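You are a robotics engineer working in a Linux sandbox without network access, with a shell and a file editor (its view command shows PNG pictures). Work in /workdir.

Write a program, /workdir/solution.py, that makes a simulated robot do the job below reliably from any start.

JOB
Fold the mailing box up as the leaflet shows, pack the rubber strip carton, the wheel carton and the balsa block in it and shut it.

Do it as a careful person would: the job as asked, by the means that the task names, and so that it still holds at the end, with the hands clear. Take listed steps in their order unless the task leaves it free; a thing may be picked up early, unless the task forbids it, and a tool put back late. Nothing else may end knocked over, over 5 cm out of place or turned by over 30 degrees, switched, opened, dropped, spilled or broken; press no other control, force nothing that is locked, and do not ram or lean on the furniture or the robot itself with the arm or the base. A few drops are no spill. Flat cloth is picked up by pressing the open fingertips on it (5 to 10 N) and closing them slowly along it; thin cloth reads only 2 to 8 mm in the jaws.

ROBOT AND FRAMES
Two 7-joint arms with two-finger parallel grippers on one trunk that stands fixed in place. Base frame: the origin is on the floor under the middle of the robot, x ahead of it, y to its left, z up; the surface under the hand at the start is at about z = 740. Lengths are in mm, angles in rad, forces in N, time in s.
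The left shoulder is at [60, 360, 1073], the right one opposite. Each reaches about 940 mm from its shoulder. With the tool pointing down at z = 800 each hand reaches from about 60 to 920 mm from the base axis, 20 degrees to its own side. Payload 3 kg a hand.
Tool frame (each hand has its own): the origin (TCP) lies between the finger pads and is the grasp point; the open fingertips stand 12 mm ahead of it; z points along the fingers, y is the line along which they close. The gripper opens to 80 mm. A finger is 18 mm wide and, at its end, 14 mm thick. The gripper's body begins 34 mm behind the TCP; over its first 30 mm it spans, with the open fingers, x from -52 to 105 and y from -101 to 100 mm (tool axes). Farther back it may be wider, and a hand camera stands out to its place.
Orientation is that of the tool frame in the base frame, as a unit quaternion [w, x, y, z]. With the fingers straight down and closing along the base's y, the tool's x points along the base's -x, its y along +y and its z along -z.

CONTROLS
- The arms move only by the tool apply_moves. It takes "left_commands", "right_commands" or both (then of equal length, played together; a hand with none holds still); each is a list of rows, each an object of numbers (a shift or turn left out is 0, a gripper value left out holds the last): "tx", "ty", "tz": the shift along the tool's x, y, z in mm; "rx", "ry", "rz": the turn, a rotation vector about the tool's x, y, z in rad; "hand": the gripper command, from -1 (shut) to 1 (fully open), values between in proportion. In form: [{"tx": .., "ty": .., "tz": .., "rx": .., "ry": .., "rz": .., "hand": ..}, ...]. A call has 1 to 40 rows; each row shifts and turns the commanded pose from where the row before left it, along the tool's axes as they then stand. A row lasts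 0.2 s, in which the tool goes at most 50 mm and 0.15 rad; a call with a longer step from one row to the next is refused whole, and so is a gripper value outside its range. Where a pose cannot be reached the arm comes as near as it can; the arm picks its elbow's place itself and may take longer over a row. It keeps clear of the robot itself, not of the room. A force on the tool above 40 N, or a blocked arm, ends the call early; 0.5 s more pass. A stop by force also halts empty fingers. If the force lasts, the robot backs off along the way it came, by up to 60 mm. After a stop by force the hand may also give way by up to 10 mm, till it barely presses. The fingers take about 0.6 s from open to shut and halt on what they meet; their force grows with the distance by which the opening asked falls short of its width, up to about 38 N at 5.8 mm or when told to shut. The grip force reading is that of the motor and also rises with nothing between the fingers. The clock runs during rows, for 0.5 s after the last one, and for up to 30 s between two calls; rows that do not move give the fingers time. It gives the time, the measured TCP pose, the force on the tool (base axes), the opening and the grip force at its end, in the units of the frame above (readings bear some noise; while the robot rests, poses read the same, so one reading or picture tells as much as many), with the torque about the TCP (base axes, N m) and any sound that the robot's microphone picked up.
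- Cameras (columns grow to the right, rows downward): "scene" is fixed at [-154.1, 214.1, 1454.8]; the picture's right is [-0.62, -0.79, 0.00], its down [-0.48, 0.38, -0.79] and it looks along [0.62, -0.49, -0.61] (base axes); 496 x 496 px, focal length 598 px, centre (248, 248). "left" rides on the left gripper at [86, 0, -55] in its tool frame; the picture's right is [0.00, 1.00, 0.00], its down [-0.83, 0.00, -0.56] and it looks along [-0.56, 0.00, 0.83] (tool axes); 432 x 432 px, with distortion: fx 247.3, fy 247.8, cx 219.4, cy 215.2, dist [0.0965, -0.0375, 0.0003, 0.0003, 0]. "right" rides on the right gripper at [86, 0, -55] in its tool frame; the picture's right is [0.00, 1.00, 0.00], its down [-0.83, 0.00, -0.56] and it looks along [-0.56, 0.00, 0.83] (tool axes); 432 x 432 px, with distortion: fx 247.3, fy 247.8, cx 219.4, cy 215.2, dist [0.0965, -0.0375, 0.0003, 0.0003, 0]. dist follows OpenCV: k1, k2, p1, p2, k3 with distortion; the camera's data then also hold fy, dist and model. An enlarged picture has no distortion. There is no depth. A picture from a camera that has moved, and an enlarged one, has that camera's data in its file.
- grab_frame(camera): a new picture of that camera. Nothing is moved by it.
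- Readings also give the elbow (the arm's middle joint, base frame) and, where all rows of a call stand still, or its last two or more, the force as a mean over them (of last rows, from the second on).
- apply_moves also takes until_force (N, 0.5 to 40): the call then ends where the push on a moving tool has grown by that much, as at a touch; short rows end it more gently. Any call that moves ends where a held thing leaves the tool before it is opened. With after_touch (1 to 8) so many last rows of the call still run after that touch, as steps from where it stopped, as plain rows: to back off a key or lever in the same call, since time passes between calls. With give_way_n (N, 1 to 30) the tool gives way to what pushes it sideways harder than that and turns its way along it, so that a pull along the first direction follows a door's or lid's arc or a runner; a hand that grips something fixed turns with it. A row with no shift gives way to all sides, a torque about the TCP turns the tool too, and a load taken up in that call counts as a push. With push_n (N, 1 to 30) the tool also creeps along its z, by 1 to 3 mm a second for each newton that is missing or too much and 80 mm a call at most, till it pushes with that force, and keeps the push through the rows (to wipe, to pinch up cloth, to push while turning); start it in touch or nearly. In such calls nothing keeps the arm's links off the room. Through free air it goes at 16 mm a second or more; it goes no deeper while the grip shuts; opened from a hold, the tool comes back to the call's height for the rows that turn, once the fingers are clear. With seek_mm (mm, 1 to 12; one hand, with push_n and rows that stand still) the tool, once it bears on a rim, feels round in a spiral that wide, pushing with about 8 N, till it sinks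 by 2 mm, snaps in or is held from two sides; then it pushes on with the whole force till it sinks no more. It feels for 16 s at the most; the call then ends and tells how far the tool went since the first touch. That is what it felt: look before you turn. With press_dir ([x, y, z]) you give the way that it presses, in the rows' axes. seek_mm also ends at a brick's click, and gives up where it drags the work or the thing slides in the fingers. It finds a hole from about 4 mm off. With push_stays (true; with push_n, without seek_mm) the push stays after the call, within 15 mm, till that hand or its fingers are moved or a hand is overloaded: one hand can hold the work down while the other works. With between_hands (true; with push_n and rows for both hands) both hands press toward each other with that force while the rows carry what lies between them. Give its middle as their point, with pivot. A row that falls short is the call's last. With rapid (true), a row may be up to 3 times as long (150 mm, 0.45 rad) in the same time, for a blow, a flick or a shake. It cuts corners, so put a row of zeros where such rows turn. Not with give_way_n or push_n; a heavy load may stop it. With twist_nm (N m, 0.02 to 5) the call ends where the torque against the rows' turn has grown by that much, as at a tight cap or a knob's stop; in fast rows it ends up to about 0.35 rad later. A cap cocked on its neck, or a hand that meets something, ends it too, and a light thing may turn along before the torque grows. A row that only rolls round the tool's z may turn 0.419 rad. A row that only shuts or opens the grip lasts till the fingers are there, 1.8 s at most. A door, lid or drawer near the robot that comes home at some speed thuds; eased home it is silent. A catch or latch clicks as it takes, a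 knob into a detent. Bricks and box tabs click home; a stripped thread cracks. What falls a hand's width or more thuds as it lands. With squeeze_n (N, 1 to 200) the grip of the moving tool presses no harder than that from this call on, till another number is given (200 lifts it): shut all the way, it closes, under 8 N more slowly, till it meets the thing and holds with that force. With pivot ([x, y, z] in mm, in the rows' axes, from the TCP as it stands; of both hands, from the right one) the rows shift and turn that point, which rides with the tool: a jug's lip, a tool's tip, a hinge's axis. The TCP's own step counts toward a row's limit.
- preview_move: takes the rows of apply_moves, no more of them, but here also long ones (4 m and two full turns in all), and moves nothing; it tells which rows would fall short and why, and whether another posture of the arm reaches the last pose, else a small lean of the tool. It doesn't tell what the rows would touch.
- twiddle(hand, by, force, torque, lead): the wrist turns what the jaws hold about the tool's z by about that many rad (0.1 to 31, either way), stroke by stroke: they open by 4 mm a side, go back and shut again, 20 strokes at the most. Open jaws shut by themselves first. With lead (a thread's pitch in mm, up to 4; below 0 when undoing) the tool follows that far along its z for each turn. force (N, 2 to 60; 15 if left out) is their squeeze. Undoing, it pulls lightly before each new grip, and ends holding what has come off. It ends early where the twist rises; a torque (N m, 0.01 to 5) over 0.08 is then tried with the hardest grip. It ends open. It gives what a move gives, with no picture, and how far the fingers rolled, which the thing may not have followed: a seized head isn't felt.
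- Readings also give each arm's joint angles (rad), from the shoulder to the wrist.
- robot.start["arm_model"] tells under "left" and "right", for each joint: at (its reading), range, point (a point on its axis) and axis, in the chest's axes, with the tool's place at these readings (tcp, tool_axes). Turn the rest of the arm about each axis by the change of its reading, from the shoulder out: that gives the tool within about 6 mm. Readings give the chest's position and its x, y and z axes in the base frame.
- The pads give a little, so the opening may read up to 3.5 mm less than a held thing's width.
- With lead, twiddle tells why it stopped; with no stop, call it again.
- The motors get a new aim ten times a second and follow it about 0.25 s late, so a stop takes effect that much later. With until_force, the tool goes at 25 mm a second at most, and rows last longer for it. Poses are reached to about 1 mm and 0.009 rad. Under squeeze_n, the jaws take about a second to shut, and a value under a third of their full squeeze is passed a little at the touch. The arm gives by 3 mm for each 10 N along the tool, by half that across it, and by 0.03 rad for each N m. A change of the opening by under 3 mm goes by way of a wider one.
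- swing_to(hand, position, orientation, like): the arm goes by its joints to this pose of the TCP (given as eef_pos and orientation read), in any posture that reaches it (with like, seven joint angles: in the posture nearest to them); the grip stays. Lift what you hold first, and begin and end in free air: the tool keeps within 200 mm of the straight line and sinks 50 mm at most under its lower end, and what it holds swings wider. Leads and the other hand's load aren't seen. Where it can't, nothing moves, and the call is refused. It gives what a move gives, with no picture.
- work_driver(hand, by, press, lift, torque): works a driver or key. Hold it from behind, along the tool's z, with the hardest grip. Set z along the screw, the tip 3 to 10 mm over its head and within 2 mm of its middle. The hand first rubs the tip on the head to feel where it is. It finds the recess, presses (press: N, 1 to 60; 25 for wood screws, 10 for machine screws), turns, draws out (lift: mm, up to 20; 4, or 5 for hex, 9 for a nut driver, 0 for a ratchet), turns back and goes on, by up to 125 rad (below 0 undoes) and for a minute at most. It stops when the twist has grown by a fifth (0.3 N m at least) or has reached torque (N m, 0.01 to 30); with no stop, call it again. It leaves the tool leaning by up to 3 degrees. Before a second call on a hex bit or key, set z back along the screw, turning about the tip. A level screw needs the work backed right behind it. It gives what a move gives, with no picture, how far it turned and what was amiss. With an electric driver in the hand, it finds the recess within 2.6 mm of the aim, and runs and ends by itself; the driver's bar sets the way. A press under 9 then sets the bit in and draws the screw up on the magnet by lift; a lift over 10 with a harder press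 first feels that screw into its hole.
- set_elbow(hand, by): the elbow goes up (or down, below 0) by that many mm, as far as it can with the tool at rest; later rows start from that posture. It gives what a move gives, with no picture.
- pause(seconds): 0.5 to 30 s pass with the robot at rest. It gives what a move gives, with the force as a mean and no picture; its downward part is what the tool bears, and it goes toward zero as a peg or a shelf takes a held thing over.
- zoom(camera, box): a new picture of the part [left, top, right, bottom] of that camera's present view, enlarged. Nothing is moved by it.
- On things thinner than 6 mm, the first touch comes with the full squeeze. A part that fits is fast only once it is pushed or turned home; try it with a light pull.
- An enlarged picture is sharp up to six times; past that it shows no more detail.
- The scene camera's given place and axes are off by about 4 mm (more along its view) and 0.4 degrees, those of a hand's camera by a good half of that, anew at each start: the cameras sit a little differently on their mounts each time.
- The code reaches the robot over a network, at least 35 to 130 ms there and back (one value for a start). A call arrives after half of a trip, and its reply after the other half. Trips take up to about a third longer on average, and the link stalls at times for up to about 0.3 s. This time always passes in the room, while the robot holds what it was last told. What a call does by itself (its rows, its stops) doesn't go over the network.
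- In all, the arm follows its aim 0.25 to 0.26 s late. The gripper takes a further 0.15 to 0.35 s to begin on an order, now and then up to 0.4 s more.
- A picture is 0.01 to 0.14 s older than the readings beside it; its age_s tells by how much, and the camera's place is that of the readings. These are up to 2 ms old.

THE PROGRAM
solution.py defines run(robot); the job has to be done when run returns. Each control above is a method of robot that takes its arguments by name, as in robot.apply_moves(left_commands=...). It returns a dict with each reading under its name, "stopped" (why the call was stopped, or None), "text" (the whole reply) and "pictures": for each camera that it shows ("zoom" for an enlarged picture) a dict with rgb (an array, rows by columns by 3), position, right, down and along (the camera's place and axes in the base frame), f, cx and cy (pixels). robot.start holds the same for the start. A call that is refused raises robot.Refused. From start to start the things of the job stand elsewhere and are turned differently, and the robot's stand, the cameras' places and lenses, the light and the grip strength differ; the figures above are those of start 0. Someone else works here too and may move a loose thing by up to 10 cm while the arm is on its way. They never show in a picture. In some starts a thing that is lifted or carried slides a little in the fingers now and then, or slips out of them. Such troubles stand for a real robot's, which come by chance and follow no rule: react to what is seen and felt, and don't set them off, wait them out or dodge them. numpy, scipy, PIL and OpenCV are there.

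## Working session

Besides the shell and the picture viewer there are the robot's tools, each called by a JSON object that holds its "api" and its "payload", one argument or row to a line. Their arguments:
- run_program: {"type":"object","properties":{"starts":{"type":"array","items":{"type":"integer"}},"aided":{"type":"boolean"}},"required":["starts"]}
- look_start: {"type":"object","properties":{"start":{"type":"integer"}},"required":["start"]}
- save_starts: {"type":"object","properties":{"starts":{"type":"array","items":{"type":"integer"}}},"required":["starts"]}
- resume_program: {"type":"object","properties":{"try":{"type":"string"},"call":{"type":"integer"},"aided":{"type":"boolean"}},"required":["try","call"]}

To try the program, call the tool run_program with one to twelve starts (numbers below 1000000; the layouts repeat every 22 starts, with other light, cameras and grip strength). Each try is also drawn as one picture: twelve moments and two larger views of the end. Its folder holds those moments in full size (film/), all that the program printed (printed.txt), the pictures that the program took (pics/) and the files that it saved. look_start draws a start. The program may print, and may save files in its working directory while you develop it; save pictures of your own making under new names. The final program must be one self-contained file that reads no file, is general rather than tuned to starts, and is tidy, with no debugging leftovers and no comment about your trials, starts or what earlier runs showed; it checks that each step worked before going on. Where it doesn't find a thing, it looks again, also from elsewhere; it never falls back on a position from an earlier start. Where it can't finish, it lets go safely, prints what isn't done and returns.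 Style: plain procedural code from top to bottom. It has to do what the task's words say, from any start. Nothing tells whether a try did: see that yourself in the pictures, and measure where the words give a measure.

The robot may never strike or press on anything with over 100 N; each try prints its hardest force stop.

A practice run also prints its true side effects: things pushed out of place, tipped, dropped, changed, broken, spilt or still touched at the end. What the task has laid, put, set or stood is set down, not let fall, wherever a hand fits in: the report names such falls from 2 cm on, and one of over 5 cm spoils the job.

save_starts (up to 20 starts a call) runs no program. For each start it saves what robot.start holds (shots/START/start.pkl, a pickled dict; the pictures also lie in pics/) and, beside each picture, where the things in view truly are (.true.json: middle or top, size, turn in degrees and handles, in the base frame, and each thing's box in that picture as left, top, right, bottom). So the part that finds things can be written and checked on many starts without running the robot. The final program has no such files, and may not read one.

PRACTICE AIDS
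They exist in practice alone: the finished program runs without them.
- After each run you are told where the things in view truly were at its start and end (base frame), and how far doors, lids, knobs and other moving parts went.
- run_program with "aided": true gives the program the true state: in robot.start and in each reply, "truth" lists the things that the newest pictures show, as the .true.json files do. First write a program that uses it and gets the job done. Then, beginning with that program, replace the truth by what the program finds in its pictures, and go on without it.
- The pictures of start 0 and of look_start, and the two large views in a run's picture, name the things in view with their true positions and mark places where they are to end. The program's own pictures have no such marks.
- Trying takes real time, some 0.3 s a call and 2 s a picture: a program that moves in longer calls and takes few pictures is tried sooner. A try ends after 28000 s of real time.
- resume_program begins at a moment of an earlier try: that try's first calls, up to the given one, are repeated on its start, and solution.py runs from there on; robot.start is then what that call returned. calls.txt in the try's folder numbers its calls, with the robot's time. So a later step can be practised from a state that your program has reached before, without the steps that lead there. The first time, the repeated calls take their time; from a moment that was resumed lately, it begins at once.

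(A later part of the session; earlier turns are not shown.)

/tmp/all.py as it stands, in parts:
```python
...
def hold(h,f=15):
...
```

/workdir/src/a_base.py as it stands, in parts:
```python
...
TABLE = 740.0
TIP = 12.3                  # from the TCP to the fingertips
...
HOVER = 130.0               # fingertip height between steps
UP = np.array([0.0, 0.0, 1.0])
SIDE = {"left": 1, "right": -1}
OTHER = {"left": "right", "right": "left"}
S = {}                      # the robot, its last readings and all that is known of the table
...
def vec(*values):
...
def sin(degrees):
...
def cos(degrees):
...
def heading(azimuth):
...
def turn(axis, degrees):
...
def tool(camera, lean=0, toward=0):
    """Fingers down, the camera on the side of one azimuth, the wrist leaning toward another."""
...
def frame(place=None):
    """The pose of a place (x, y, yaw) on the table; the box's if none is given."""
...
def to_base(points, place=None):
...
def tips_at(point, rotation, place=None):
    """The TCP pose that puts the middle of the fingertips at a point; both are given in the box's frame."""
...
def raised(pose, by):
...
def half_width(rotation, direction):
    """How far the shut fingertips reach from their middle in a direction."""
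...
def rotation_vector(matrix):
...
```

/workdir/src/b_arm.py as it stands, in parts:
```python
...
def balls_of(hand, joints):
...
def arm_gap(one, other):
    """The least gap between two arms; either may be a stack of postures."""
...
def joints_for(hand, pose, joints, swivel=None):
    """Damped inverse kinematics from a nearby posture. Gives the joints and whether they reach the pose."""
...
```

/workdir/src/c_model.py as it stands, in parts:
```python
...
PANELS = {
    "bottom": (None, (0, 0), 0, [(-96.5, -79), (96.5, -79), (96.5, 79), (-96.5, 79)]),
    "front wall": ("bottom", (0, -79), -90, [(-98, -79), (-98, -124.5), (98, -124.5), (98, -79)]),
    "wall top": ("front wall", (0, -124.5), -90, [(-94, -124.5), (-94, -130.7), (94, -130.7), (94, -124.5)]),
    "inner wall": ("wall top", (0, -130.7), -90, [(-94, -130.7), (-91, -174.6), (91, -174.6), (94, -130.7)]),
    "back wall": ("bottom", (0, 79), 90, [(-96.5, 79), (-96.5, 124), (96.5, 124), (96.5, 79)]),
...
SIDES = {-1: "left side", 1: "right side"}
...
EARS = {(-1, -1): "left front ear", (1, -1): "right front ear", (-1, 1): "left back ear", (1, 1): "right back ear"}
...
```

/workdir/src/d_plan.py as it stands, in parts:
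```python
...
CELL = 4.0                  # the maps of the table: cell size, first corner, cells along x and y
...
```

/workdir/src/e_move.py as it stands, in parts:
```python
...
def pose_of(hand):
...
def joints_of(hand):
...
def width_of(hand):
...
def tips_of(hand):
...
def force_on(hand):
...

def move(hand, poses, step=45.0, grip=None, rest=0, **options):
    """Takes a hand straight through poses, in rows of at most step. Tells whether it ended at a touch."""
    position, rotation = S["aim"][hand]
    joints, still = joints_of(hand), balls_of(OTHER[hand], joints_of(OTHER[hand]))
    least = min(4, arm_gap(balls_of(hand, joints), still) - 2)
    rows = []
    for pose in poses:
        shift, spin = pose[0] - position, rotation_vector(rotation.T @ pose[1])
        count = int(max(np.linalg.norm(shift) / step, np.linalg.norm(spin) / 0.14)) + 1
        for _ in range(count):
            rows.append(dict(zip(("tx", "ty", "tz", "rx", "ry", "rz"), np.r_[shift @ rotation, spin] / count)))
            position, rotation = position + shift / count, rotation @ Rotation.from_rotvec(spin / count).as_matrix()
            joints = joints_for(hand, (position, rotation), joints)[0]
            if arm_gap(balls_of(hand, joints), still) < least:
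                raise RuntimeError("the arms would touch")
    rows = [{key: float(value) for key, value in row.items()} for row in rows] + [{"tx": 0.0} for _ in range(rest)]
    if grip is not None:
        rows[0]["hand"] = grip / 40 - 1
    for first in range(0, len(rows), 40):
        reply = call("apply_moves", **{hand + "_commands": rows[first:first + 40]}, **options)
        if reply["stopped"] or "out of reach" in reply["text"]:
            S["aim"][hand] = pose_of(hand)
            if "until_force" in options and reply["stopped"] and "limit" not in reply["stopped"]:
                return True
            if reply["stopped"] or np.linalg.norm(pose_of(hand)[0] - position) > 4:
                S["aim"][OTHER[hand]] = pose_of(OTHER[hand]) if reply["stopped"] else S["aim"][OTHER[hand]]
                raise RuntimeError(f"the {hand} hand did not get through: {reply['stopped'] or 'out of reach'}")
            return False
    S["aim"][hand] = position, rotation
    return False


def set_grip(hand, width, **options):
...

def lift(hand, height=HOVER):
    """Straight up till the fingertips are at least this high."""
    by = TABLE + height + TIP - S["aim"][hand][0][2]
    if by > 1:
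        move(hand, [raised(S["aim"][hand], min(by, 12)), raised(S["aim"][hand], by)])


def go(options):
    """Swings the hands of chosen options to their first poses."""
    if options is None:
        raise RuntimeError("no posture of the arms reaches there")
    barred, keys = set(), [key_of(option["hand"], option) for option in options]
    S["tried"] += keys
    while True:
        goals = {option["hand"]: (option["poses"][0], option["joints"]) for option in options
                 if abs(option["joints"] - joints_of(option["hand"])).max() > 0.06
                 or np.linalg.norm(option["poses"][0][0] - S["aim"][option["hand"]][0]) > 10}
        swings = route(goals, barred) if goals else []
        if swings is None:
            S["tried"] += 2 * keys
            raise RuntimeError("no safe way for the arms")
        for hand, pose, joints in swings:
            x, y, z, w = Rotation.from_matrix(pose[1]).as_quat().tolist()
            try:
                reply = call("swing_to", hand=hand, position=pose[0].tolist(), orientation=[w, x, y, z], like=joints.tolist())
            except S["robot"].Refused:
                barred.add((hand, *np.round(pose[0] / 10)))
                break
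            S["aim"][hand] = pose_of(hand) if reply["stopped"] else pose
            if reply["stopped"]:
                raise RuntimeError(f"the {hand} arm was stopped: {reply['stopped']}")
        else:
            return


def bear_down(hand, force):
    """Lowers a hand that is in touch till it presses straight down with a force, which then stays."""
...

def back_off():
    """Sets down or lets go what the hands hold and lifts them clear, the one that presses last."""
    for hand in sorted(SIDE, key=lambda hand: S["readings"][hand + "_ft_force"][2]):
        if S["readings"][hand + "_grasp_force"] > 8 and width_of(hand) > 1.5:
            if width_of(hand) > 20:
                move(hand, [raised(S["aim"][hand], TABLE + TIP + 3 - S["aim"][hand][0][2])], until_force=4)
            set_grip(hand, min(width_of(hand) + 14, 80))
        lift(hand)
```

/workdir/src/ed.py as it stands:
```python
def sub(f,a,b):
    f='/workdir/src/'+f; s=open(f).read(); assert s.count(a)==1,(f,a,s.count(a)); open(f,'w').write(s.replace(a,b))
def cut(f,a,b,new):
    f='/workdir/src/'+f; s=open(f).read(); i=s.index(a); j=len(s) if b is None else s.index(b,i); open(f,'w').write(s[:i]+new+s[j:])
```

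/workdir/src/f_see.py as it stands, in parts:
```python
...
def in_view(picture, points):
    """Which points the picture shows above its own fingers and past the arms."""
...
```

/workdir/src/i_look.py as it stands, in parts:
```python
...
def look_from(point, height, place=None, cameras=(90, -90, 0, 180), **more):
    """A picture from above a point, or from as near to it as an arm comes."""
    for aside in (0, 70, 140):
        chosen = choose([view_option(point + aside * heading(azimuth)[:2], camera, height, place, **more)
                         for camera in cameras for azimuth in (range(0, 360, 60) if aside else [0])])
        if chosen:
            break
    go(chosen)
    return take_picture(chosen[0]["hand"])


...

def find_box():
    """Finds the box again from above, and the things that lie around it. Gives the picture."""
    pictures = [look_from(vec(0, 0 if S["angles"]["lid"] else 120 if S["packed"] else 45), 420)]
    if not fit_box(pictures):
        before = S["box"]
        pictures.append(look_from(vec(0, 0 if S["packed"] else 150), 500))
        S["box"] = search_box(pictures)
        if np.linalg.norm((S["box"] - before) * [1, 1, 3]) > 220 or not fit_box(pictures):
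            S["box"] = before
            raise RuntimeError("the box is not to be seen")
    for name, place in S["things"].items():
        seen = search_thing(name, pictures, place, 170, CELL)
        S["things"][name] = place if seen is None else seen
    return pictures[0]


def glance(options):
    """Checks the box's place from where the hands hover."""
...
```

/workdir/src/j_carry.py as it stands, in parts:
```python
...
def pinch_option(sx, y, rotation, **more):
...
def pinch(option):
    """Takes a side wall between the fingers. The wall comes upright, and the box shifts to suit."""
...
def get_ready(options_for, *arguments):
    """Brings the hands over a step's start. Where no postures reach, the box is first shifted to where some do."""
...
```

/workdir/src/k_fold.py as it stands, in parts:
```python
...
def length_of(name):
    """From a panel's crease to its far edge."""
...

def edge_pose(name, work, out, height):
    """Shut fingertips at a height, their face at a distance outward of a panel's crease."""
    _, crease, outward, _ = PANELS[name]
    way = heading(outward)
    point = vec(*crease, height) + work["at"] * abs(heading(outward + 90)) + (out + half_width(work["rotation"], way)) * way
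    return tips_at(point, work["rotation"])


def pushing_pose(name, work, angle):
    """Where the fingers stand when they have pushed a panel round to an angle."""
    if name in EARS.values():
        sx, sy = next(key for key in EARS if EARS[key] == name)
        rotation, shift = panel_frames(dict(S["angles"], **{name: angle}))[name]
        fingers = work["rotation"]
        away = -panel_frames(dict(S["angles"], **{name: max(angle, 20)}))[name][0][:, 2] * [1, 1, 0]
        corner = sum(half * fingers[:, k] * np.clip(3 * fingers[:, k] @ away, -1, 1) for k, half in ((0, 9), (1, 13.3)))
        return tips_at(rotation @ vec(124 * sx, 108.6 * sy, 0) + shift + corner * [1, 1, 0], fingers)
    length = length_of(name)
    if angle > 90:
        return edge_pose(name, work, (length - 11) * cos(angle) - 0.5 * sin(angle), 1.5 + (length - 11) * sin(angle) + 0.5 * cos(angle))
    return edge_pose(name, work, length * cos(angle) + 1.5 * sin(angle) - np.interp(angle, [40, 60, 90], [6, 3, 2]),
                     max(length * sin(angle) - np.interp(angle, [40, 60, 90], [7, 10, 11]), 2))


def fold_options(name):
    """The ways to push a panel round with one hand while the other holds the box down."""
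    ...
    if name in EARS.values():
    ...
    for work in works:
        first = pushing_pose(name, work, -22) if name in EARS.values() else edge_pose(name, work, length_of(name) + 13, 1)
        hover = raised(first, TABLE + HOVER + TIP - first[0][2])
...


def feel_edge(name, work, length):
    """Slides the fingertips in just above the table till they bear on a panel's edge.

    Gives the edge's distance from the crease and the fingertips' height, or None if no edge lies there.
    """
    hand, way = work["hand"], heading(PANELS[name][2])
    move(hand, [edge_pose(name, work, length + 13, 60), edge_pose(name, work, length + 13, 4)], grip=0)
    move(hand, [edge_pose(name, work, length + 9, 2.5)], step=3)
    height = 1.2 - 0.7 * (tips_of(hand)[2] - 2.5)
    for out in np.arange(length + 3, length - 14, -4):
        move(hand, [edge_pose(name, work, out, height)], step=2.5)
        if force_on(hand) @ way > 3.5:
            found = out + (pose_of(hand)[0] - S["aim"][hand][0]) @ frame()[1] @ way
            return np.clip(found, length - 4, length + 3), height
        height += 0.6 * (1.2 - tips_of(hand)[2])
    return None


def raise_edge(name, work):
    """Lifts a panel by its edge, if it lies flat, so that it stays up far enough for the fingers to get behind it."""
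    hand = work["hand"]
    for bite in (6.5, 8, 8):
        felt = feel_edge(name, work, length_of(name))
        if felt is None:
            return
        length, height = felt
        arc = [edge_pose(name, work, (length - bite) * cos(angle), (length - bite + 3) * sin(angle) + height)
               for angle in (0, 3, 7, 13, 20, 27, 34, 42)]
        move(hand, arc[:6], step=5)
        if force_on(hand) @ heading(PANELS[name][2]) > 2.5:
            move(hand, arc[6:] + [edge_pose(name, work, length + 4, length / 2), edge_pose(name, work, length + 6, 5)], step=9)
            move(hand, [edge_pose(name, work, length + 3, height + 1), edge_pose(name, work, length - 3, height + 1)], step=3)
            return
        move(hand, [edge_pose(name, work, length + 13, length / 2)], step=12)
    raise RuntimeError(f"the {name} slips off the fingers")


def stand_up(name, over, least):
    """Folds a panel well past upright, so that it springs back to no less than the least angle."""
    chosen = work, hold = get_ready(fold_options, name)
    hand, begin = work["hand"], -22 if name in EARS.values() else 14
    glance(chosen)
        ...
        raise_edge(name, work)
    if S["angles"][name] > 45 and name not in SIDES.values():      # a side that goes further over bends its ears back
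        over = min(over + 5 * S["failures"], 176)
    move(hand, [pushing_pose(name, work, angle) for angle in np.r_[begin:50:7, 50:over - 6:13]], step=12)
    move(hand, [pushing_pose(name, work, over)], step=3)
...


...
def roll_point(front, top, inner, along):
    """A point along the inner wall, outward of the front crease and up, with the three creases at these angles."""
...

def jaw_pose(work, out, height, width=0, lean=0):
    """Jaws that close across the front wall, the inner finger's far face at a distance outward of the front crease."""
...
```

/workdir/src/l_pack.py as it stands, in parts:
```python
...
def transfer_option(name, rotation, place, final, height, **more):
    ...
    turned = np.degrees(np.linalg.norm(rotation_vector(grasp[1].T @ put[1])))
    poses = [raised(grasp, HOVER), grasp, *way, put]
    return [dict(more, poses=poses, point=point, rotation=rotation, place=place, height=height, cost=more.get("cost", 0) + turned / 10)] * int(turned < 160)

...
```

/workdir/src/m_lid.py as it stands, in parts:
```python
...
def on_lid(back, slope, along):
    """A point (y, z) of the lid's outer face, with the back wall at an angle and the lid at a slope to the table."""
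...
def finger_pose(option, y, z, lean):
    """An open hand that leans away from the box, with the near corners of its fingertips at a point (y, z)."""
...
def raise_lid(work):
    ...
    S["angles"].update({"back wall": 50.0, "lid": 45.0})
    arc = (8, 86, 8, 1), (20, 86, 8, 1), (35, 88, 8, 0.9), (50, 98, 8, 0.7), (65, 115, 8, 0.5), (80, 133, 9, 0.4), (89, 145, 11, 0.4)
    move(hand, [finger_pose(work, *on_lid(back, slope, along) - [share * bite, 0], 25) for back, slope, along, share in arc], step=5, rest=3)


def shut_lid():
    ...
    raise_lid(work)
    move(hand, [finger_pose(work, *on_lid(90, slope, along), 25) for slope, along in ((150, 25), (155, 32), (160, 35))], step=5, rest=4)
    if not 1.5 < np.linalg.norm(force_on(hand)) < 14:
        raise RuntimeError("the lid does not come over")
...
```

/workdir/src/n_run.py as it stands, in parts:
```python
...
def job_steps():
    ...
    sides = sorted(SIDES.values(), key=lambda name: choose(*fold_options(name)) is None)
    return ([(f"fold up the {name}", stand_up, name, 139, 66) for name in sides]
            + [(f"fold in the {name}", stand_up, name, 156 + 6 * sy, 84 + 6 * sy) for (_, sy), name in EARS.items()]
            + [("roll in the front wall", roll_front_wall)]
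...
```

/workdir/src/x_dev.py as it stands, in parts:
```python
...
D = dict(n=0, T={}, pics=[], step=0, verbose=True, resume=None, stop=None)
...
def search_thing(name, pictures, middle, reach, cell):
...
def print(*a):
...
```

```bash
cd /workdir/src; python3 - <<'P'
exec(open('ed.py').read())
cut('e_move.py','def move(hand','    if grip is not None:','''def rows_through(hand, poses, step=45.0):
    """The rows that take a hand straight through poses, or None if the arms would touch on the way."""
    position, rotation = S["aim"][hand]
    joints, still = joints_of(hand), balls_of(OTHER[hand], joints_of(OTHER[hand]))
    least = min(4, arm_gap(balls_of(hand, joints), still) - 2)
    rows = []
    for pose in poses:
        shift, spin = pose[0] - position, rotation_vector(rotation.T @ pose[1])
        count = int(max(np.linalg.norm(shift) / step, np.linalg.norm(spin) / 0.14)) + 1
        for _ in range(count):
            rows.append(dict(zip(("tx", "ty", "tz", "rx", "ry", "rz"), (np.r_[shift @ rotation, spin] / count).tolist())))
            position, rotation = position + shift / count, rotation @ Rotation.from_rotvec(spin / count).as_matrix()
            joints = joints_for(hand, (position, rotation), joints)[0]
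            if arm_gap(balls_of(hand, joints), still) < least:
                return None
    return rows


def move(hand, poses, step=45.0, grip=None, rest=0, **options):
    """Takes a hand straight through poses, in rows of at most step. Tells whether it ended at a touch."""
    rows = rows_through(hand, poses, step)
    if rows is None:
        raise RuntimeError("the arms would touch")
    rows += [{"tx": 0.0} for _ in range(rest)]
''')
sub('e_move.py','np.linalg.norm(pose_of(hand)[0] - position) > 4','np.linalg.norm(pose_of(hand)[0] - poses[-1][0]) > 4')
sub('e_move.py','    S["aim"][hand] = position, rotation\n','    S["aim"][hand] = poses[-1]\n')
cut('e_move.py','def lift(hand','def go(options)','''def lift(hand, height=HOVER):
    """Straight up till the fingertips are at least this high, or slanting where the other arm is in the way."""
    by = TABLE + height + TIP - S["aim"][hand][0][2]
    if by > 1:
        first, last = raised(S["aim"][hand], min(by, 12)), raised(S["aim"][hand], by)
        ways = [[first, (last[0] + aside * heading(azimuth), last[1])] for aside in (0, 25, 50, 90) for azimuth in range(0, 360, 45)]
        move(hand, next((way for way in ways if rows_through(hand, way)), ways[0]))


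''')
cut('e_move.py','def back_off',None,'''def back_off():
    """Eases off what the hands push against, sets down or lets go what they hold and lifts them clear."""
    for hand in SIDE:
        force = vec(*S["readings"][hand + "_ft_force"])
        sideways = np.hypot(*force[:2])
        if sideways > max(3, force[2]):
            move(hand, [(pose_of(hand)[0] + 10 * force * [1, 1, 0] / sideways, S["aim"][hand][1])], step=8)
    for hand in sorted(SIDE, key=lambda hand: S["readings"][hand + "_ft_force"][2]):
        if S["readings"][hand + "_grasp_force"] > 5 and width_of(hand) > 1.5:
            if width_of(hand) > 20:
                move(hand, [raised(S["aim"][hand], TABLE + TIP + 3 - S["aim"][hand][0][2])], until_force=4)
            set_grip(hand, min(width_of(hand) + 14, 80), squeeze_n=200)
        lift(hand)
''')
# looking
sub('i_look.py','for aside in (0, 70, 140):','for aside in (0, 70, 140, 220, 300):')
sub('i_look.py','''        seen = search_thing(name, pictures, place, 170, CELL)
        S["things"][name] = place if seen is None else seen
''','''        seen = search_thing(name, pictures, place, 170, CELL) if shows_all_of(pictures[0], place) else None
        if seen is not None and shows_all_of(pictures[0], seen):
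            S["things"][name] = seen
''')
sub('i_look.py','def find_box():','''def shows_all_of(picture, place):
    return in_view(picture, to_base([50 * heading(azimuth) + 27 * UP for azimuth in range(0, 360, 45)], place)).all()


def find_box():''')
# hover for a leaning hand
sub('l_pack.py','''    poses = [raised(grasp, HOVER), grasp, *way, put]
''','''    hover = grasp[0] + HOVER * (UP - grasp[1][:, 2] * [1, 1, 0]), grasp[1]      # back along a lean, so that the fingers hide nothing
    poses = [hover, grasp, *way, put]
''')
# sides and ears
sub('k_fold.py','first = pushing_pose(name, work, -22)','first = pushing_pose(name, work, -40)')
sub('k_fold.py','-22 if name in EARS.values() else 14','-40 if name in EARS.values() else 14')
sub('k_fold.py','''    if S["angles"][name] > 45 and name not in SIDES.values():      # a side that goes further over bends its ears back
        over = min(over + 5 * S["failures"], 176)
''','''    if S["angles"][name] > 45:                  # it was folded before, but not far enough
        over += min(4 * S["failures"], 8 if name in SIDES.values() else 16)
''')
sub('n_run.py','stand_up, name, 139, 66)','stand_up, name, 151, 78)')
sub('n_run.py','156 + 6 * sy, 84 + 6 * sy)','156 + 6 * sy, 80 + 2 * sy)')
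cut('k_fold.py','def edge_pose','def pushing_pose','''def edge_pose(name, work, out, height):
    """Shut fingertips at a height, their face at a distance outward of a panel's crease."""
    _, crease, outward, _ = PANELS[name]
    way = heading(outward)
    point = vec(*crease, height) + work["at"] * abs(heading(outward + 90)) + (out + half_width(work["rotation"], way)) * way
    return tips_at(point, work["rotation"])


''')
cut('k_fold.py','def feel_edge','def stand_up','''def feel_edge(name, work, length):
    """Slides the fingertips in just above the table till they bear on a panel's edge.

    Gives the edge's distance from the crease and the fingertips' height, or None if no edge lies there.
    """
    hand, way = work["hand"], heading(PANELS[name][2])
    move(hand, [edge_pose(name, work, length + 13, max(tips_of(hand)[2], 4)), edge_pose(name, work, length + 13, 4)], grip=0)
    move(hand, [edge_pose(name, work, length + 9, 2.5)], step=3)
    height = 0.8 - 0.7 * (tips_of(hand)[2] - 2.5)
    for out in np.arange(length + 3, length - 18, -4):
        move(hand, [edge_pose(name, work, out, height)], step=2.5)
        if force_on(hand) @ way > 3.5 + max(force_on(hand)[2] - 1, 0):
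            found = out + (pose_of(hand)[0] - S["aim"][hand][0]) @ frame()[1] @ way
            return np.clip(found, length - 9, length + 3), height
        height += 0.6 * (0.8 - tips_of(hand)[2])
    return None


def raise_edge(name, work):
    """Lifts a panel by its edge, if it lies flat, so that it stays up far enough for the fingers to get behind it."""
    hand, way = work["hand"], heading(PANELS[name][2])
    for bite in (6.5, 8, 8):
        felt = feel_edge(name, work, length_of(name))
        if felt is None:
            return
        length, height = felt
        arc = [edge_pose(name, work, (length - bite) * cos(angle), (length - bite + 3) * sin(angle) + height)
               for angle in (0, 3, 7, 13, 20, 27, 34, 42)]
        move(hand, arc[:6], step=5)
        if force_on(hand) @ way > 2.5:
            move(hand, arc[6:] + [edge_pose(name, work, length + 4, length / 2)], step=9)
            felt = feel_edge(name, work, length_of(name))
            if felt is not None:                # the push has shifted the box a little
                S["box"] = S["box"] + [*(frame()[1] @ way * min(felt[0] + 1 - length_of(name), 0))[:2], 0]
            return
        move(hand, [edge_pose(name, work, length + 13, length / 2)], step=12)
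    raise RuntimeError(f"the {name} slips off the fingers")


''')
sub('m_lid.py','''    arc = (8, 86, 8, 1), (20, 86, 8, 1), (35, 88, 8, 0.9), (50, 98, 8, 0.7), (65, 115, 8, 0.5), (80, 133, 9, 0.4), (89, 145, 11, 0.4)
    move(hand, [finger_pose(work, *on_lid(back, slope, along) - [share * bite, 0], 25) for back, slope, along, share in arc], step=5, rest=3)
''','''    arc = (8, 86, 1), (20, 86, 1), (35, 88, 0.9), (50, 98, 0.7), (65, 113, 0.5), (82, 130, 0.4)
    move(hand, [finger_pose(work, *on_lid(back, slope, 8) - [share * bite, 0], 25) for back, slope, share in arc], step=5, rest=3)
    move(hand, [finger_pose(work, y, z, 25) for y, z in ((100, 50), (120, 42), (122, 70))], step=12)
''')
sub('m_lid.py','''    move(hand, [finger_pose(work, *on_lid(90, slope, along), 25) for slope, along in ((150, 25), (155, 32), (160, 35))], step=5, rest=4)
''','''    shapes = (47, 93), (65, 112), (80, 127), (90, 139), (90, 150), (90, 160)
    move(hand, [finger_pose(work, *on_lid(back, slope, 35), 25) for back, slope in shapes], step=5, rest=4)
''')
cut('k_fold.py','def jaw_pose',None,'''def jaw_pose(work, out, height, width=0, lean=0, tilt=0):
    """Jaws that close across the front wall, the inner finger's far face at a distance outward of the front crease.

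    The hand leans across the wall, and tilts along it, away from its camera.
    """
    rotation = turn(heading(0), lean) @ work["rotation"] @ turn((0, 1, 0), tilt)
    return tips_at(vec(work["at"], -79 - out, height) - (width / 2 + 13.3) * turn(heading(0), lean)[:, 1], rotation)


def side_pose(work, out, height):
    """Shut fingertips outward of the side that the other hand does not hold."""
    return tips_at(vec(-work["pair"] * (107 + out), -50, height), work["rotation"])


def roll_options():
    works = [dict(at=at, pair=sx, rotation=tool(camera), cost=abs(at) / 2, spare=["front wall", "wall top", "inner wall", SIDES[-sx]])
             for at in (-25, -5, 5, 25) for sx in SIDES for camera in (0, 180)]
    for work in works:
        work["poses"] = [jaw_pose(work, 109, HOVER), side_pose(work, 26, 35), jaw_pose(work, 109, 1), jaw_pose(work, 0, 85, 44),
                         jaw_pose(work, -40, 6, 28), jaw_pose(work, -22, 6, 10, tilt=10)]
    return works, [pinch_option(sx, 50, tool(90, 15, 90), pair=sx, spare=[SIDES[sx]]) for sx in SIDES]


def raise_front_wall(work):
    """Lifts the front wall by its edge and lets it settle, then gets behind it and opens the jaws under its edge."""
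    hand = work["hand"]
    shapes = (0, 0, 0), (2, 1, 1), (5, 2, 1), (9, 3, 2), (16, 5, 4), (28, 9, 7), (42, 13, 10), (54, 16, 12)
    bites = vec((4.5, 0), (4.5, 0), (4.5, 0), (4, 0.5), (3.5, 2), (3, 4), (2.5, 5.5), (2.5, 6.5))
    for harder in (0, 1, 2, 2.5):
        felt = feel_edge("front wall", work, 95.5)
        length, height = felt or (95.5, 2.0)
        edge = np.array([roll_point(*shape, max(length, 92) - 51.7) for shape in shapes])
        if felt:
            move(hand, [jaw_pose(work, *point) for point in edge - bites + [-harder, height - 1.8]], step=9, rest=3)
            slipped = force_on(hand)[1] > -1.0
            move(hand, [jaw_pose(work, *point) for point in (edge[6] - [0, 7], edge[5] - [0, 7], (length + 3, edge[4, 1]), (length + 3, 16))], step=20)
            if slipped:
                continue
        move(hand, [jaw_pose(work, *point) for point in edge[4:] - [2, 11]], step=14)
        move(hand, [S["aim"][hand]], grip=44, rest=6)
        if np.linalg.norm(force_on(hand)) > 2.2:
            return
    raise RuntimeError("the front wall slips off the fingers")


def lock_inner_wall(work):
    """Folds the inner wall down between the jaws and presses its tabs home with the palm. Tells whether they clicked."""
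    hand, clicks = work["hand"], S["clicks"]
    move(hand, [jaw_pose(work, -38.5, 38, 27)], step=3, grip=27, rest=3)
    move(hand, [jaw_pose(work, -39, 27, 27), jaw_pose(work, -39, 12, 27), jaw_pose(work, -39, 11, 27, tilt=10)], step=6)
    move(hand, [jaw_pose(work, -21.8, 11, 10, tilt=10)], step=2, grip=0, rest=6, squeeze_n=8)
    for height in np.arange(8, -6, -2.5):
        if S["clicks"] >= clicks + 2 or force_on(hand)[2] > 26:
            break
        move(hand, [jaw_pose(work, -21.8, height, 10, tilt=10)], step=1.5)
    set_grip(hand, 26, squeeze_n=200)
    return S["clicks"] > clicks


def roll_front_wall():
    """Brings the front wall up, rolls its top and the inner wall over the ears and presses the tabs home."""
    chosen = work, hold = get_ready(roll_options)
    hand = work["hand"]
    glance(chosen)
    pinch(hold)
    bear_down(hold["hand"], 20)
    move(hand, [side_pose(work, 26, 85), side_pose(work, 26, 35)], grip=0)      # a side that sags lifts its ear into the roll
    move(hand, [side_pose(work, 0, 35)], step=6, rest=5)
    move(hand, [side_pose(work, 16, 40), side_pose(work, 16, 85), jaw_pose(work, 109, 85)])
    if S["angles"]["inner wall"]:               # it was rolled before and has sprung half open
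        move(hand, [jaw_pose(work, -8, 24, 70)], grip=70)
        move(hand, [jaw_pose(work, face - 83.3, up, 70) for face, up in ((50, 26), (40, 32), (28, 37), (14, 41), (1.5, 43))], step=6)
        move(hand, [jaw_pose(work, -56, 43, 44)], step=3, grip=44)
    else:
        raise_front_wall(work)
        S["angles"].update({"front wall": 52.0, "wall top": 55.0, "inner wall": 34.0})
        shapes = (77, 20, 10, 34), (81, 35, 13, 33), (83, 52, 16, 32), (85, 66, 22, 32), (86, 76, 30, 32)
        move(hand, [jaw_pose(work, *roll_point(*shape), 44, lean) for shape, lean in zip(shapes, (4, 4, 0, 0, -4))], step=8)
        move(hand, [jaw_pose(work, -36, 38, 44)], step=6)
    locked = lock_inner_wall(work)
    lift(hand)
    set_grip(hold["hand"], 30)
    lift(hold["hand"])
    if not locked:
        raise RuntimeError("the tabs did not click home")
    S["angles"].update({"front wall": 89.0, "wall top": 87.0, "inner wall": 94.0})
    S["angles"].update(dict.fromkeys([*SIDES.values(), EARS[-1, -1], EARS[1, -1]], 89.0))
''')
P
python3 - <<'P'
import sys; sys.argv=['x']
exec(open('/workdir/src/vt.py').read())
S['box']=vec(0,0,0)
for cam in (0,180):
    w=dict(at=0,rotation=tool(cam)); p,r=jaw_pose(w,0,0,0,tilt=10); print(cam,'camera offset',r@vec(86,0,-55),'block',r@vec(-57,0,-41))
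P
cat > /tmp/ex.py <<'P'
def experiment():
    S['box']=vec(509.9,-256.21,10.225); S['aim']={h:pose_of(h) for h in SIDE}; D['n']=204; S['failures']=0
    S["angles"].update({"front wall": 52.0, "wall top": 55.0, "inner wall": 34.0})
    work=dict(hand='right',at=5,pair=-1,rotation=tool(180)); hand='right'
    move(hand, [jaw_pose(work, -36, 38, 44)], step=6)
    print(lock_inner_wall(work)); lift(hand); set_grip('left',30); lift('left')
P
./mkd ../runs/058_start18/state07.pkl /tmp/ex.py
```

```text
0 camera offset [75.14  0.   69.1 ] block [-63.25  -0.    30.48]
180 camera offset [-75.14   0.    69.1 ] block [63.25  0.   30.48]
resume at call 159 after fold in the right back ear
```

{"api": "resume_program", "payload": {
  "try": "058_start18",
  "call": 204,
  "aided": true
}}

```text
start 18: the program ran to its end; ended at 465 s after 14 calls; force stops 0; side effects: none; picture: runs/059_start18/film.png
truly, at the start (base frame, mm): mailing box middle [481.0, -321.0, 741.0], turned -12.0 degrees; rubber strip carton middle [644.0, -500.0, 754.0], turned 96.0 degrees; mailing box inside top [481.0, -319.0, 743.0], turned -12.0 degrees; wheel carton middle [350.0, -562.0, 753.0], turned -170.0 degrees; balsa block middle [571.0, -578.0, 752.0], turned 75.0 degrees; mailing box lid flap middle [543.0, -37.0, 741.0], turned to 0.0 degrees (shut 90.0, open 0.0); mailing box left lid wing middle [418.0, -101.0, 741.0], turned to 0.0 degrees (shut 90.0, open 0.0); mailing box lid middle [524.0, -127.0, 741.0], turned to 0.0 degrees (shut 90.0, open 0.0); mailing box inner wall middle [448.0, -471.0, 741.0], turned to 0.0 degrees (shut 90.0, open 0.0); mailing box wall top middle [454.0, -446.0, 741.0], turned to -0.0 degrees (shut 90.0, open 0.0);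 mailing box front wall middle [459.0, -421.0, 741.0], turned to -0.0 degrees (shut 90.0, open 0.0); mailing box back wall middle [503.0, -222.0, 741.0], turned to -0.0 degrees (shut 90.0, open 0.0); mailing box left back ear middle [387.0, -197.0, 741.0], turned to 0.0 degrees (shut 90.0, open 0.0); mailing box right lid wing middle [631.0, -148.0, 741.0], turned to 0.0 degrees (shut 90.0, open 0.0); mailing box left front ear middle [343.0, -397.0, 741.0], turned to -0.0 degrees (shut 90.0, open 0.0); mailing box right front ear middle [575.0, -448.0, 741.0], turned to -0.0 degrees (shut 90.0, open 0.0)
truly, at the end (base frame, mm): mailing box middle [511.0, -257.0, 741.0], turned 10.0 degrees; rubber strip carton middle [644.0, -500.0, 754.0], turned 96.0 degrees; mailing box inside top [511.0, -255.0, 743.0], turned 10.0 degrees; wheel carton middle [350.0, -562.0, 753.0], turned -170.0 degrees; balsa block middle [571.0, -578.0, 752.0], turned 75.0 degrees; mailing box inner wall middle [527.0, -343.0, 796.0], turned to 37.1 degrees (shut 90.0, open 0.0); mailing box wall top middle [530.0, -362.0, 780.0], turned to 55.7 degrees (shut 90.0, open 0.0); mailing box left back ear middle [424.0, -197.0, 768.0], turned to 93.5 degrees (shut 90.0, open 0.0); mailing box front wall middle [528.0, -349.0, 759.0], turned to 51.2 degrees (shut 90.0, open 0.0); mailing box left side middle [412.0, -274.0, 764.0], turned to 79.6 degrees (shut 90.0, open 0.0); mailing box left front ear middle [453.0, -345.0, 769.0], turned to 88.8 degrees (shut 90.0, open 0.0); mailing box right side middle [611.0, -240.0, 764.0], turned to 78.7 degrees (shut 90.0, open 0.0); mailing box back wall middle [494.0, -157.0, 742.0], turned to 0.0 degrees (shut 90.0, open 0.0); mailing box right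 back ear middle [574.0, -171.0, 768.0], turned to 93.7 degrees (shut 90.0, open 0.0); mailing box left lid wing middle [369.0, -78.0, 742.0], turned to 0.7 degrees (shut 90.0, open 0.0); mailing box lid middle [477.0, -62.0, 742.0], turned to -0.0 degrees (shut 90.0, open 0.0)
truly, parts that move: mailing box lid flap turns from 90 (shut) to 0 (open) degrees: 0 at the start, 0 to 0 on the way, 0 at the end; mailing box left lid wing turns from 90 (shut) to 0 (open) degrees: 0 at the start, 0 to 0.7 on the way, 0.7 at the end; mailing box lid turns from 90 (shut) to 0 (open) degrees: 0 at the start, -0.2 to 0.1 on the way, -0 at the end; mailing box inner wall turns from 90 (shut) to 0 (open) degrees: 0 at the start, -1.6 to 70 on the way, 37.1 at the end; mailing box wall top turns from 90 (shut) to 0 (open) degrees: -0 at the start, -0 to 98.5 on the way, 55.7 at the end; mailing box front wall turns from 90 (shut) to 0 (open) degrees: -0 at the start, -0 to 90.7 on the way, 51.2 at the end; mailing box back wall turns from 90 (shut) to 0 (open) degrees: -0 at the start, -0.1 to 0.5 on the way, 0 at the end; mailing box left back ear turns from 90 (shut) to 0 (open) degrees: 0 at the start, 0 to 159.1 on the way, 93.5 at the end
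[215] False
t 464.9 LS80 RS79 LF89 RF88 LB94 RB94 FW51 WT56 IW37
```

```bash
cd /workdir/src; ./lg 059_start18 0 999 171 | cut -c1-150
```

```text
205 r [5.7 -77.3 39.3] F [0.6 0.2 12.2] w 43.7 | o [0.7 3.6 18.4] | LS90 RS91 LF90 RF94 LB94 RB94 FW91 WT98 IW18 | [1.5 2.] yaw 0.8
206 r [5.3 -67.4 37.6] F [0.4 -1.2 6.8] w 26.7 | o [1.2 -0.3 17.2] | RF92 | [1.1 0.] yaw -0.2
207 r [4.7 -67.1 8.7] F [1.1 -1. 4.6] w 28.1 | o [0.3 -1. 18.9] | RS90 RF90 FW90 IW57 | [1.1 0.] yaw -0.2
208 r [2.7 -72.2 8.8] F [-5. 7.6 1.7] w 24.7 | o [1.1 -3.5 15.5] | FW89 WT96 IW62 | [0.6 -2.9] yaw -1.2
209 r [2.9 -72.3 8.7] F [-5.7 7. 9.8] w 25.1 | o [2.2 -3.6 16.2] | | [0.6 -2.9] yaw -1.2
210 r [4.1 -72. 7.2] F [-4. 9.2 13.1] w 25.5 | o [1.6 -4.5 16.1] | IW63 | [0.6 -2.9] yaw -1.2
211 r [4.5 -71.8 5.4] F [-3.1 9.6 17.2] w 25.3 | o [1.9 -4.1 15.5] | | [0.6 -2.9] yaw -1.2
212 r [4.8 -71.8 4.2] F [-5.7 8.4 19.5] w 25.4 | o [1.7 -4.8 14.7] | | [0.6 -2.9] yaw -1.2
213 r [5. -71.8 4.1] F [-4.3 7.2 25.4] w 25.4 | o [1.6 -5.2 15.1] | WT95 IW64 | [0.6 -2.9] yaw -1.2
214 r [5.1 -71.8 4.1] F [-6.2 8.4 30.8] w 25.3 | o [1.5 -4.6 14.8] | | [0.6 -2.9] yaw -1.2
215 r [5.8 -71.7 4.8] F [-0.1 0.2 1.4] w 23.8 | o [1. -4. 14.9] | RS89 WT91 IW70 | [0.6 -2.9] yaw -1.2
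215 PRINT False
216 r [5.2 -75.5 125.1] F [-0.2 0.2 -0.3] w 26.4 | o [1.1 -2.6 14.3] | RS79 LF89 RF88 FW51 WT56 IW37 | [0.9 -1.] yaw -0.2
217 l [-95. 48.2 22.5] F [0. -0.3 0.3] w 29.9 | o [0.2 0.1 0.5] | LS80 | [0.9 -1.] yaw -0.2
218 l [-96.5 51.3 123.9] F [0.1 -0.1 0.1] w 29.9 | o [0.3 -0.9 -0.4] | | [0.9 -1.] yaw -0.2
```

```bash
cd /workdir/src; python3 - <<'P'
exec(open('ed.py').read())
sub('k_fold.py','step=2, grip=0, rest=6, squeeze_n=8)','step=2, grip=8, rest=6)')
sub('k_fold.py','set_grip(hand, 26, squeeze_n=200)','set_grip(hand, 26)')
sub('e_move.py','min(width_of(hand) + 14, 80), squeeze_n=200)','min(width_of(hand) + 14, 80))')
P
cat > /tmp/ex.py <<'P'
def experiment():
    S['box']=vec(509.9,-256.21,10.225); S['aim']={h:pose_of(h) for h in SIDE}; D['n']=204; S['failures']=0
    S["angles"].update({"front wall": 52.0, "wall top": 55.0, "inner wall": 34.0})
    work=dict(hand='right',at=5,pair=-1,rotation=tool(180)); hand='right'
    S['aim']['right']=jaw_pose(work,*roll_point(86,76,30,32),44,-4); S['aim']['left']=raised(S['aim']['left'],-6)
    move(hand, [jaw_pose(work, -36, 38, 44)], step=6)
    print(lock_inner_wall(work)); lift(hand); set_grip('left',30); lift('left')
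P
./mkd ../runs/058_start18/state07.pkl /tmp/ex.py
```

```text
resume at call 159 after fold in the right back ear
```

{"api": "resume_program", "payload": {
  "try": "058_start18",
  "call": 204,
  "aided": true
}}

```text
start 18: the program ran to its end; ended at 463 s after 11 calls; force stops 0; side effects: none; picture: runs/060_start18/film.png
truly, at the start (base frame, mm): mailing box middle [481.0, -321.0, 741.0], turned -12.0 degrees; rubber strip carton middle [644.0, -500.0, 754.0], turned 96.0 degrees; mailing box inside top [481.0, -319.0, 743.0], turned -12.0 degrees; wheel carton middle [350.0, -562.0, 753.0], turned -170.0 degrees; balsa block middle [571.0, -578.0, 752.0], turned 75.0 degrees; mailing box lid flap middle [543.0, -37.0, 741.0], turned to 0.0 degrees (shut 90.0, open 0.0); mailing box left lid wing middle [418.0, -101.0, 741.0], turned to 0.0 degrees (shut 90.0, open 0.0); mailing box lid middle [524.0, -127.0, 741.0], turned to 0.0 degrees (shut 90.0, open 0.0); mailing box inner wall middle [448.0, -471.0, 741.0], turned to 0.0 degrees (shut 90.0, open 0.0); mailing box wall top middle [454.0, -446.0, 741.0], turned to -0.0 degrees (shut 90.0, open 0.0); mailing box front wall middle [459.0, -421.0, 741.0], turned to -0.0 degrees (shut 90.0, open 0.0); mailing box back wall middle [503.0, -222.0, 741.0], turned to -0.0 degrees (shut 90.0, open 0.0); mailing box left back ear middle [387.0, -197.0, 741.0], turned to 0.0 degrees (shut 90.0, open 0.0); mailing box right lid wing middle [631.0, -148.0, 741.0], turned to 0.0 degrees (shut 90.0, open 0.0); mailing box left front ear middle [343.0, -397.0, 741.0], turned to -0.0 degrees (shut 90.0, open 0.0); mailing box right front ear middle [575.0, -448.0, 741.0], turned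 to -0.0 degrees (shut 90.0, open 0.0)
truly, at the end (base frame, mm): mailing box middle [511.0, -256.0, 741.0], turned 10.0 degrees; rubber strip carton middle [644.0, -500.0, 754.0], turned 96.0 degrees; mailing box inside top [511.0, -255.0, 743.0], turned 10.0 degrees; wheel carton middle [350.0, -562.0, 753.0], turned -170.0 degrees; balsa block middle [571.0, -578.0, 752.0], turned 75.0 degrees; mailing box inner wall middle [526.0, -342.0, 796.0], turned to 38.9 degrees (shut 90.0, open 0.0); mailing box wall top middle [530.0, -361.0, 780.0], turned to 55.4 degrees (shut 90.0, open 0.0); mailing box left back ear middle [424.0, -197.0, 768.0], turned to 93.5 degrees (shut 90.0, open 0.0); mailing box front wall middle [528.0, -348.0, 759.0], turned to 51.4 degrees (shut 90.0, open 0.0); mailing box left side middle [412.0, -274.0, 764.0], turned to 79.6 degrees (shut 90.0, open 0.0); mailing box right front ear middle [596.0, -319.0, 769.0], turned to 87.9 degrees (shut 90.0, open 0.0); mailing box left front ear middle [453.0, -344.0, 769.0], turned to 88.8 degrees (shut 90.0, open 0.0); mailing box right side middle [611.0, -239.0, 764.0], turned to 78.7 degrees (shut 90.0, open 0.0); mailing box back wall middle [494.0, -156.0, 742.0], turned to 0.0 degrees (shut 90.0, open 0.0); mailing box right back ear middle [573.0, -170.0, 768.0], turned to 93.8 degrees (shut 90.0, open 0.0); mailing box left lid wing middle [369.0, -77.0, 742.0], turned to 0.6 degrees (shut 90.0, open 0.0)
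truly, parts that move: mailing box lid flap turns from 90 (shut) to 0 (open) degrees: 0 at the start, 0 to 0 on the way, 0 at the end; mailing box left lid wing turns from 90 (shut) to 0 (open) degrees: 0 at the start, 0 to 0.6 on the way, 0.6 at the end; mailing box lid turns from 90 (shut) to 0 (open) degrees: 0 at the start, -0.3 to 0 on the way, -0 at the end; mailing box inner wall turns from 90 (shut) to 0 (open) degrees: 0 at the start, 0 to 71 on the way, 38.9 at the end; mailing box wall top turns from 90 (shut) to 0 (open) degrees: -0 at the start, -0 to 97.6 on the way, 55.4 at the end; mailing box front wall turns from 90 (shut) to 0 (open) degrees: -0 at the start, -0 to 90.6 on the way, 51.4 at the end; mailing box back wall turns from 90 (shut) to 0 (open) degrees: -0 at the start, -0 to 0.3 on the way, 0 at the end; mailing box left back ear turns from 90 (shut) to 0 (open) degrees: 0 at the start, 0 to 93.5 on the way, 93.5 at the end
[212] False
t 462.8 LS80 RS79 LF89 RF88 LB94 RB94 FW51 WT55 IW39
```

```bash
cd /workdir/src; r=$(ls ../runs | tail -1); echo $r; ./lg $r 0 999 171 | cut -c1-150
```

```text
060_start18
205 r [6.1 -76.9 40.9] F [-0. -0.8 10.] w 43.4 | o [0.7 2.6 18.1] | LS90 RS90 LF90 RF94 LB94 RB94 FW91 WT97 IW12 | [1.5 2.] yaw 0.8
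206 r [5.6 -66.8 40.] F [-0.7 -2.3 7.1] w 26.7 | o [1.2 -0.6 17.5] | RF92 WT98 IW11 | [1.1 0.] yaw -0.2
207 r [6.3 -66. 11.8] F [-0. -1.8 4.9] w 28.0 | o [0.1 0.6 17.3] | RF91 FW90 WT97 IW55 | [1.1 0.] yaw -0.2
208 r [5.2 -70.8 11.8] F [-2.5 7.9 3.] w 22.7 | o [0.8 -1.8 16.9] | RF90 FW89 WT95 IW64 | [0.9 -1.] yaw -0.2
209 r [5.2 -70.9 11.8] F [-4.3 3.3 11.7] w 22.6 | o [0.8 -2.4 16.5] | WT94 IW65 | [0.9 -1.] yaw -0.2
210 r [5.3 -71. 11.8] F [-5.2 6.4 20.5] w 22.6 | o [0.6 -2.8 15.4] | IW66 | [0.9 -1.] yaw -0.2
211 r [5.3 -71. 11.7] F [-9.4 3.9 26.6] w 22.5 | o [2.6 -1.9 14.7] | | [0.9 -1.] yaw -0.2
212 r [5.5 -70.2 12.5] F [-0.9 2.9 0.4] w 26.8 | o [0.9 -1. 16.1] | RS89 FW88 WT86 IW71 | [0.9 -1.] yaw -0.2
212 PRINT False
213 r [5.9 -75.9 131.5] F [0.2 0.2 -0.1] w 26.0 | o [0.9 -1. 16.6] | RS79 LF89 RF88 FW51 WT55 IW39 | [0.9 -1.] yaw -0.2
214 l [-95.3 48.9 22.5] F [-0.6 0.3 -1.] w 29.6 | o [-0.6 1.2 -0.1] | LS80 | [1.1 0.] yaw -0.2
215 l [-95.2 49.8 128.4] F [0.3 -0.8 0.2] w 29.6 | o [-0.3 -0.3 -0.4] | | [1.1 0.] yaw -0.2
```

```bash
cd /workdir/src; python3 - <<'P'
exec(open('ed.py').read())
cut('k_fold.py','    move(hand, [jaw_pose(work, -39, 27, 27)','    for height in np.arange(8','''    move(hand, [jaw_pose(work, -39, 27, 27), jaw_pose(work, -39, 6, 27)], step=6)
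    move(hand, [jaw_pose(work, -16.5, 6)], step=2, grip=0, rest=5)
    move(hand, [S["aim"][hand]], grip=9.5, rest=6)
    move(hand, [jaw_pose(work, -21.4, 11, 9.5, tilt=10)], step=2)
''')
sub('k_fold.py','jaw_pose(work, -21.8, height, 10, tilt=10)','jaw_pose(work, -21.4, height, 9.5, tilt=10)')
P
./mkd ../runs/058_start18/state07.pkl /tmp/ex.py
```

```text
resume at call 159 after fold in the right back ear
```

{"api": "resume_program", "payload": {
  "try": "058_start18",
  "call": 204,
  "aided": true
}}

```text
start 18: the program ran to its end; ended at 458 s after 6 calls; force stops 0; side effects: spares pack front is still touched; spares pack inner is still touched; spares pack left side is still touched; picture: runs/061_start18/film.png
truly, at the start (base frame, mm): mailing box middle [481.0, -321.0, 741.0], turned -12.0 degrees; rubber strip carton middle [644.0, -500.0, 754.0], turned 96.0 degrees; mailing box inside top [481.0, -319.0, 743.0], turned -12.0 degrees; wheel carton middle [350.0, -562.0, 753.0], turned -170.0 degrees; balsa block middle [571.0, -578.0, 752.0], turned 75.0 degrees; mailing box lid flap middle [543.0, -37.0, 741.0], turned to 0.0 degrees (shut 90.0, open 0.0); mailing box left lid wing middle [418.0, -101.0, 741.0], turned to 0.0 degrees (shut 90.0, open 0.0); mailing box lid middle [524.0, -127.0, 741.0], turned to 0.0 degrees (shut 90.0, open 0.0); mailing box inner wall middle [448.0, -471.0, 741.0], turned to 0.0 degrees (shut 90.0, open 0.0); mailing box wall top middle [454.0, -446.0, 741.0], turned to -0.0 degrees (shut 90.0, open 0.0); mailing box front wall middle [459.0, -421.0, 741.0], turned to -0.0 degrees (shut 90.0, open 0.0); mailing box back wall middle [503.0, -222.0, 741.0], turned to -0.0 degrees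 (shut 90.0, open 0.0); mailing box left back ear middle [387.0, -197.0, 741.0], turned to 0.0 degrees (shut 90.0, open 0.0); mailing box right lid wing middle [631.0, -148.0, 741.0], turned to 0.0 degrees (shut 90.0, open 0.0); mailing box left front ear middle [343.0, -397.0, 741.0], turned to -0.0 degrees (shut 90.0, open 0.0); mailing box right front ear middle [575.0, -448.0, 741.0], turned to -0.0 degrees (shut 90.0, open 0.0)
truly, at the end (base frame, mm): mailing box middle [511.0, -256.0, 741.0], turned 10.0 degrees; rubber strip carton middle [644.0, -500.0, 754.0], turned 96.0 degrees; mailing box inside top [511.0, -254.0, 743.0], turned 10.0 degrees; wheel carton middle [350.0, -562.0, 753.0], turned -170.0 degrees; balsa block middle [571.0, -578.0, 752.0], turned 75.0 degrees; mailing box front wall middle [525.0, -334.0, 764.0], turned to 89.6 degrees (shut 90.0, open 0.0); mailing box inner wall middle [524.0, -327.0, 766.0], turned to 103.0 degrees (shut 90.0, open 0.0); mailing box wall top middle [525.0, -330.0, 787.0], turned to 75.8 degrees (shut 90.0, open 0.0); mailing box left back ear middle [428.0, -195.0, 764.0], turned to 93.5 degrees (shut 90.0, open 0.0); mailing box left side middle [416.0, -273.0, 764.0], turned to 89.7 degrees (shut 90.0, open 0.0); mailing box right front ear middle [592.0, -318.0, 765.0], turned to 89.6 degrees (shut 90.0, open 0.0); mailing box left front ear middle [458.0, -342.0, 764.0], turned to 89.6 degrees (shut 90.0, open 0.0); mailing box back wall middle [493.0, -155.0, 742.0], turned to 0.1 degrees (shut 90.0, open 0.0); mailing box right side middle [607.0, -238.0, 764.0], turned to 88.5 degrees (shut 90.0, open 0.0); mailing box left lid wing middle [368.0, -77.0, 742.0], turned to 0.2 degrees (shut 90.0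, open 0.0); mailing box lid middle [476.0, -60.0, 742.0], turned to -0.1 degrees (shut 90.0, open 0.0)
truly, parts that move: mailing box lid flap turns from 90 (shut) to 0 (open) degrees: 0 at the start, 0 to 0 on the way, 0 at the end; mailing box left lid wing turns from 90 (shut) to 0 (open) degrees: 0 at the start, 0 to 0.2 on the way, 0.2 at the end; mailing box lid turns from 90 (shut) to 0 (open) degrees: 0 at the start, -0.2 to 0 on the way, -0.1 at the end; mailing box inner wall turns from 90 (shut) to 0 (open) degrees: 0 at the start, 0 to 103 on the way, 103 at the end; mailing box wall top turns from 90 (shut) to 0 (open) degrees: -0 at the start, -0 to 97.6 on the way, 75.8 at the end; mailing box front wall turns from 90 (shut) to 0 (open) degrees: -0 at the start, -0 to 90.6 on the way, 89.6 at the end; mailing box back wall turns from 90 (shut) to 0 (open) degrees: -0 at the start, -0 to 0.2 on the way, 0.1 at the end; mailing box left back ear turns from 90 (shut) to 0 (open) degrees: 0 at the start, 0 to 93.5 on the way, 93.5 at the end
[210] Traceback (most recent call last):
  File "solution.py", line 1583, in run
    if 'experiment' in globals(): experiment()
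                                  ~~~~~~~~~~^^
  File "solution.py", line 1600, in experiment
    print(lock_inner_wall(work)); lift(hand); set_grip('left',30); lift('left')
          ~~~~~~~~~~~~~~~^^^^^^
  File "solution.py", line 1242, in lock_inner_wall
    move(hand, [jaw_pose(work, -21.4, 11, 9.5, tilt=10)], step=2)
    ~~~~^^^^^^^^^^^^^^^^^^^^^^^^^^^^^^^^^^^^^^^^^^^^^^^^^^^^^^^^^
  File "solution.py", line 450, in move
    raise RuntimeError(f"the {hand} hand did not get through: {reply['stopped'] or 'out of reach'}")
RuntimeError: the right hand did not get through: stopped in row 3 (right hand): the held thing left the tool; the commanded pose is now the measured one

t 457.6 LS90 RS88 LF90 RF90 LB94 RB94 FW90 WT76 IW103
```

```bash
cd /workdir/src; r=$(ls ../runs | tail -1); echo $r; ./lg $r 0 999 171 | cut -c1-150
```

```text
061_start18
205 r [6.1 -76.9 40.9] F [-0. -0.8 10.] w 43.4 | o [0.7 2.6 18.1] | LS90 RS90 LF90 RF94 LB94 RB94 FW91 WT97 IW12 | [1.5 2.] yaw 0.8
206 r [5.6 -66.8 40.] F [-0.7 -2.3 7.1] w 26.7 | o [1.2 -0.6 17.5] | RF92 WT98 IW11 | [1.1 0.] yaw -0.2
207 r [6.8 -66.1 6.1] F [-0.6 -3. 4.9] w 28.1 | o [-0.3 1.1 17.7] | RF91 FW90 IW56 | [1.1 0.] yaw -0.2
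208 r [5.1 -73.3 7.] F [-2.2 2.2 3.3] w 16.9 | o [0.1 -0.7 17.2] | RS88 RF90 FW89 WT76 IW93 | [0.9 -1.] yaw -0.2
209 r [5.3 -73.7 7.2] F [1.1 -1.3 0.4] w 15.5 | o [0.3 0.1 17.4] | WT74 IW98 | [0.9 -1.] yaw -0.2
210 STOP apply_moves stopped in row 3 (right hand): the held thing left the tool; the commanded pose is now the measured one
210 r [5.5 -75.5 9.9] F [-0.2 -0.3 -0.5] w 13.2 | o [-1.6 0.2 2.2] | FW90 WT76 IW103 | [1.1 0.] yaw -0.2
210 PRINT Traceback (most recent call last):
```

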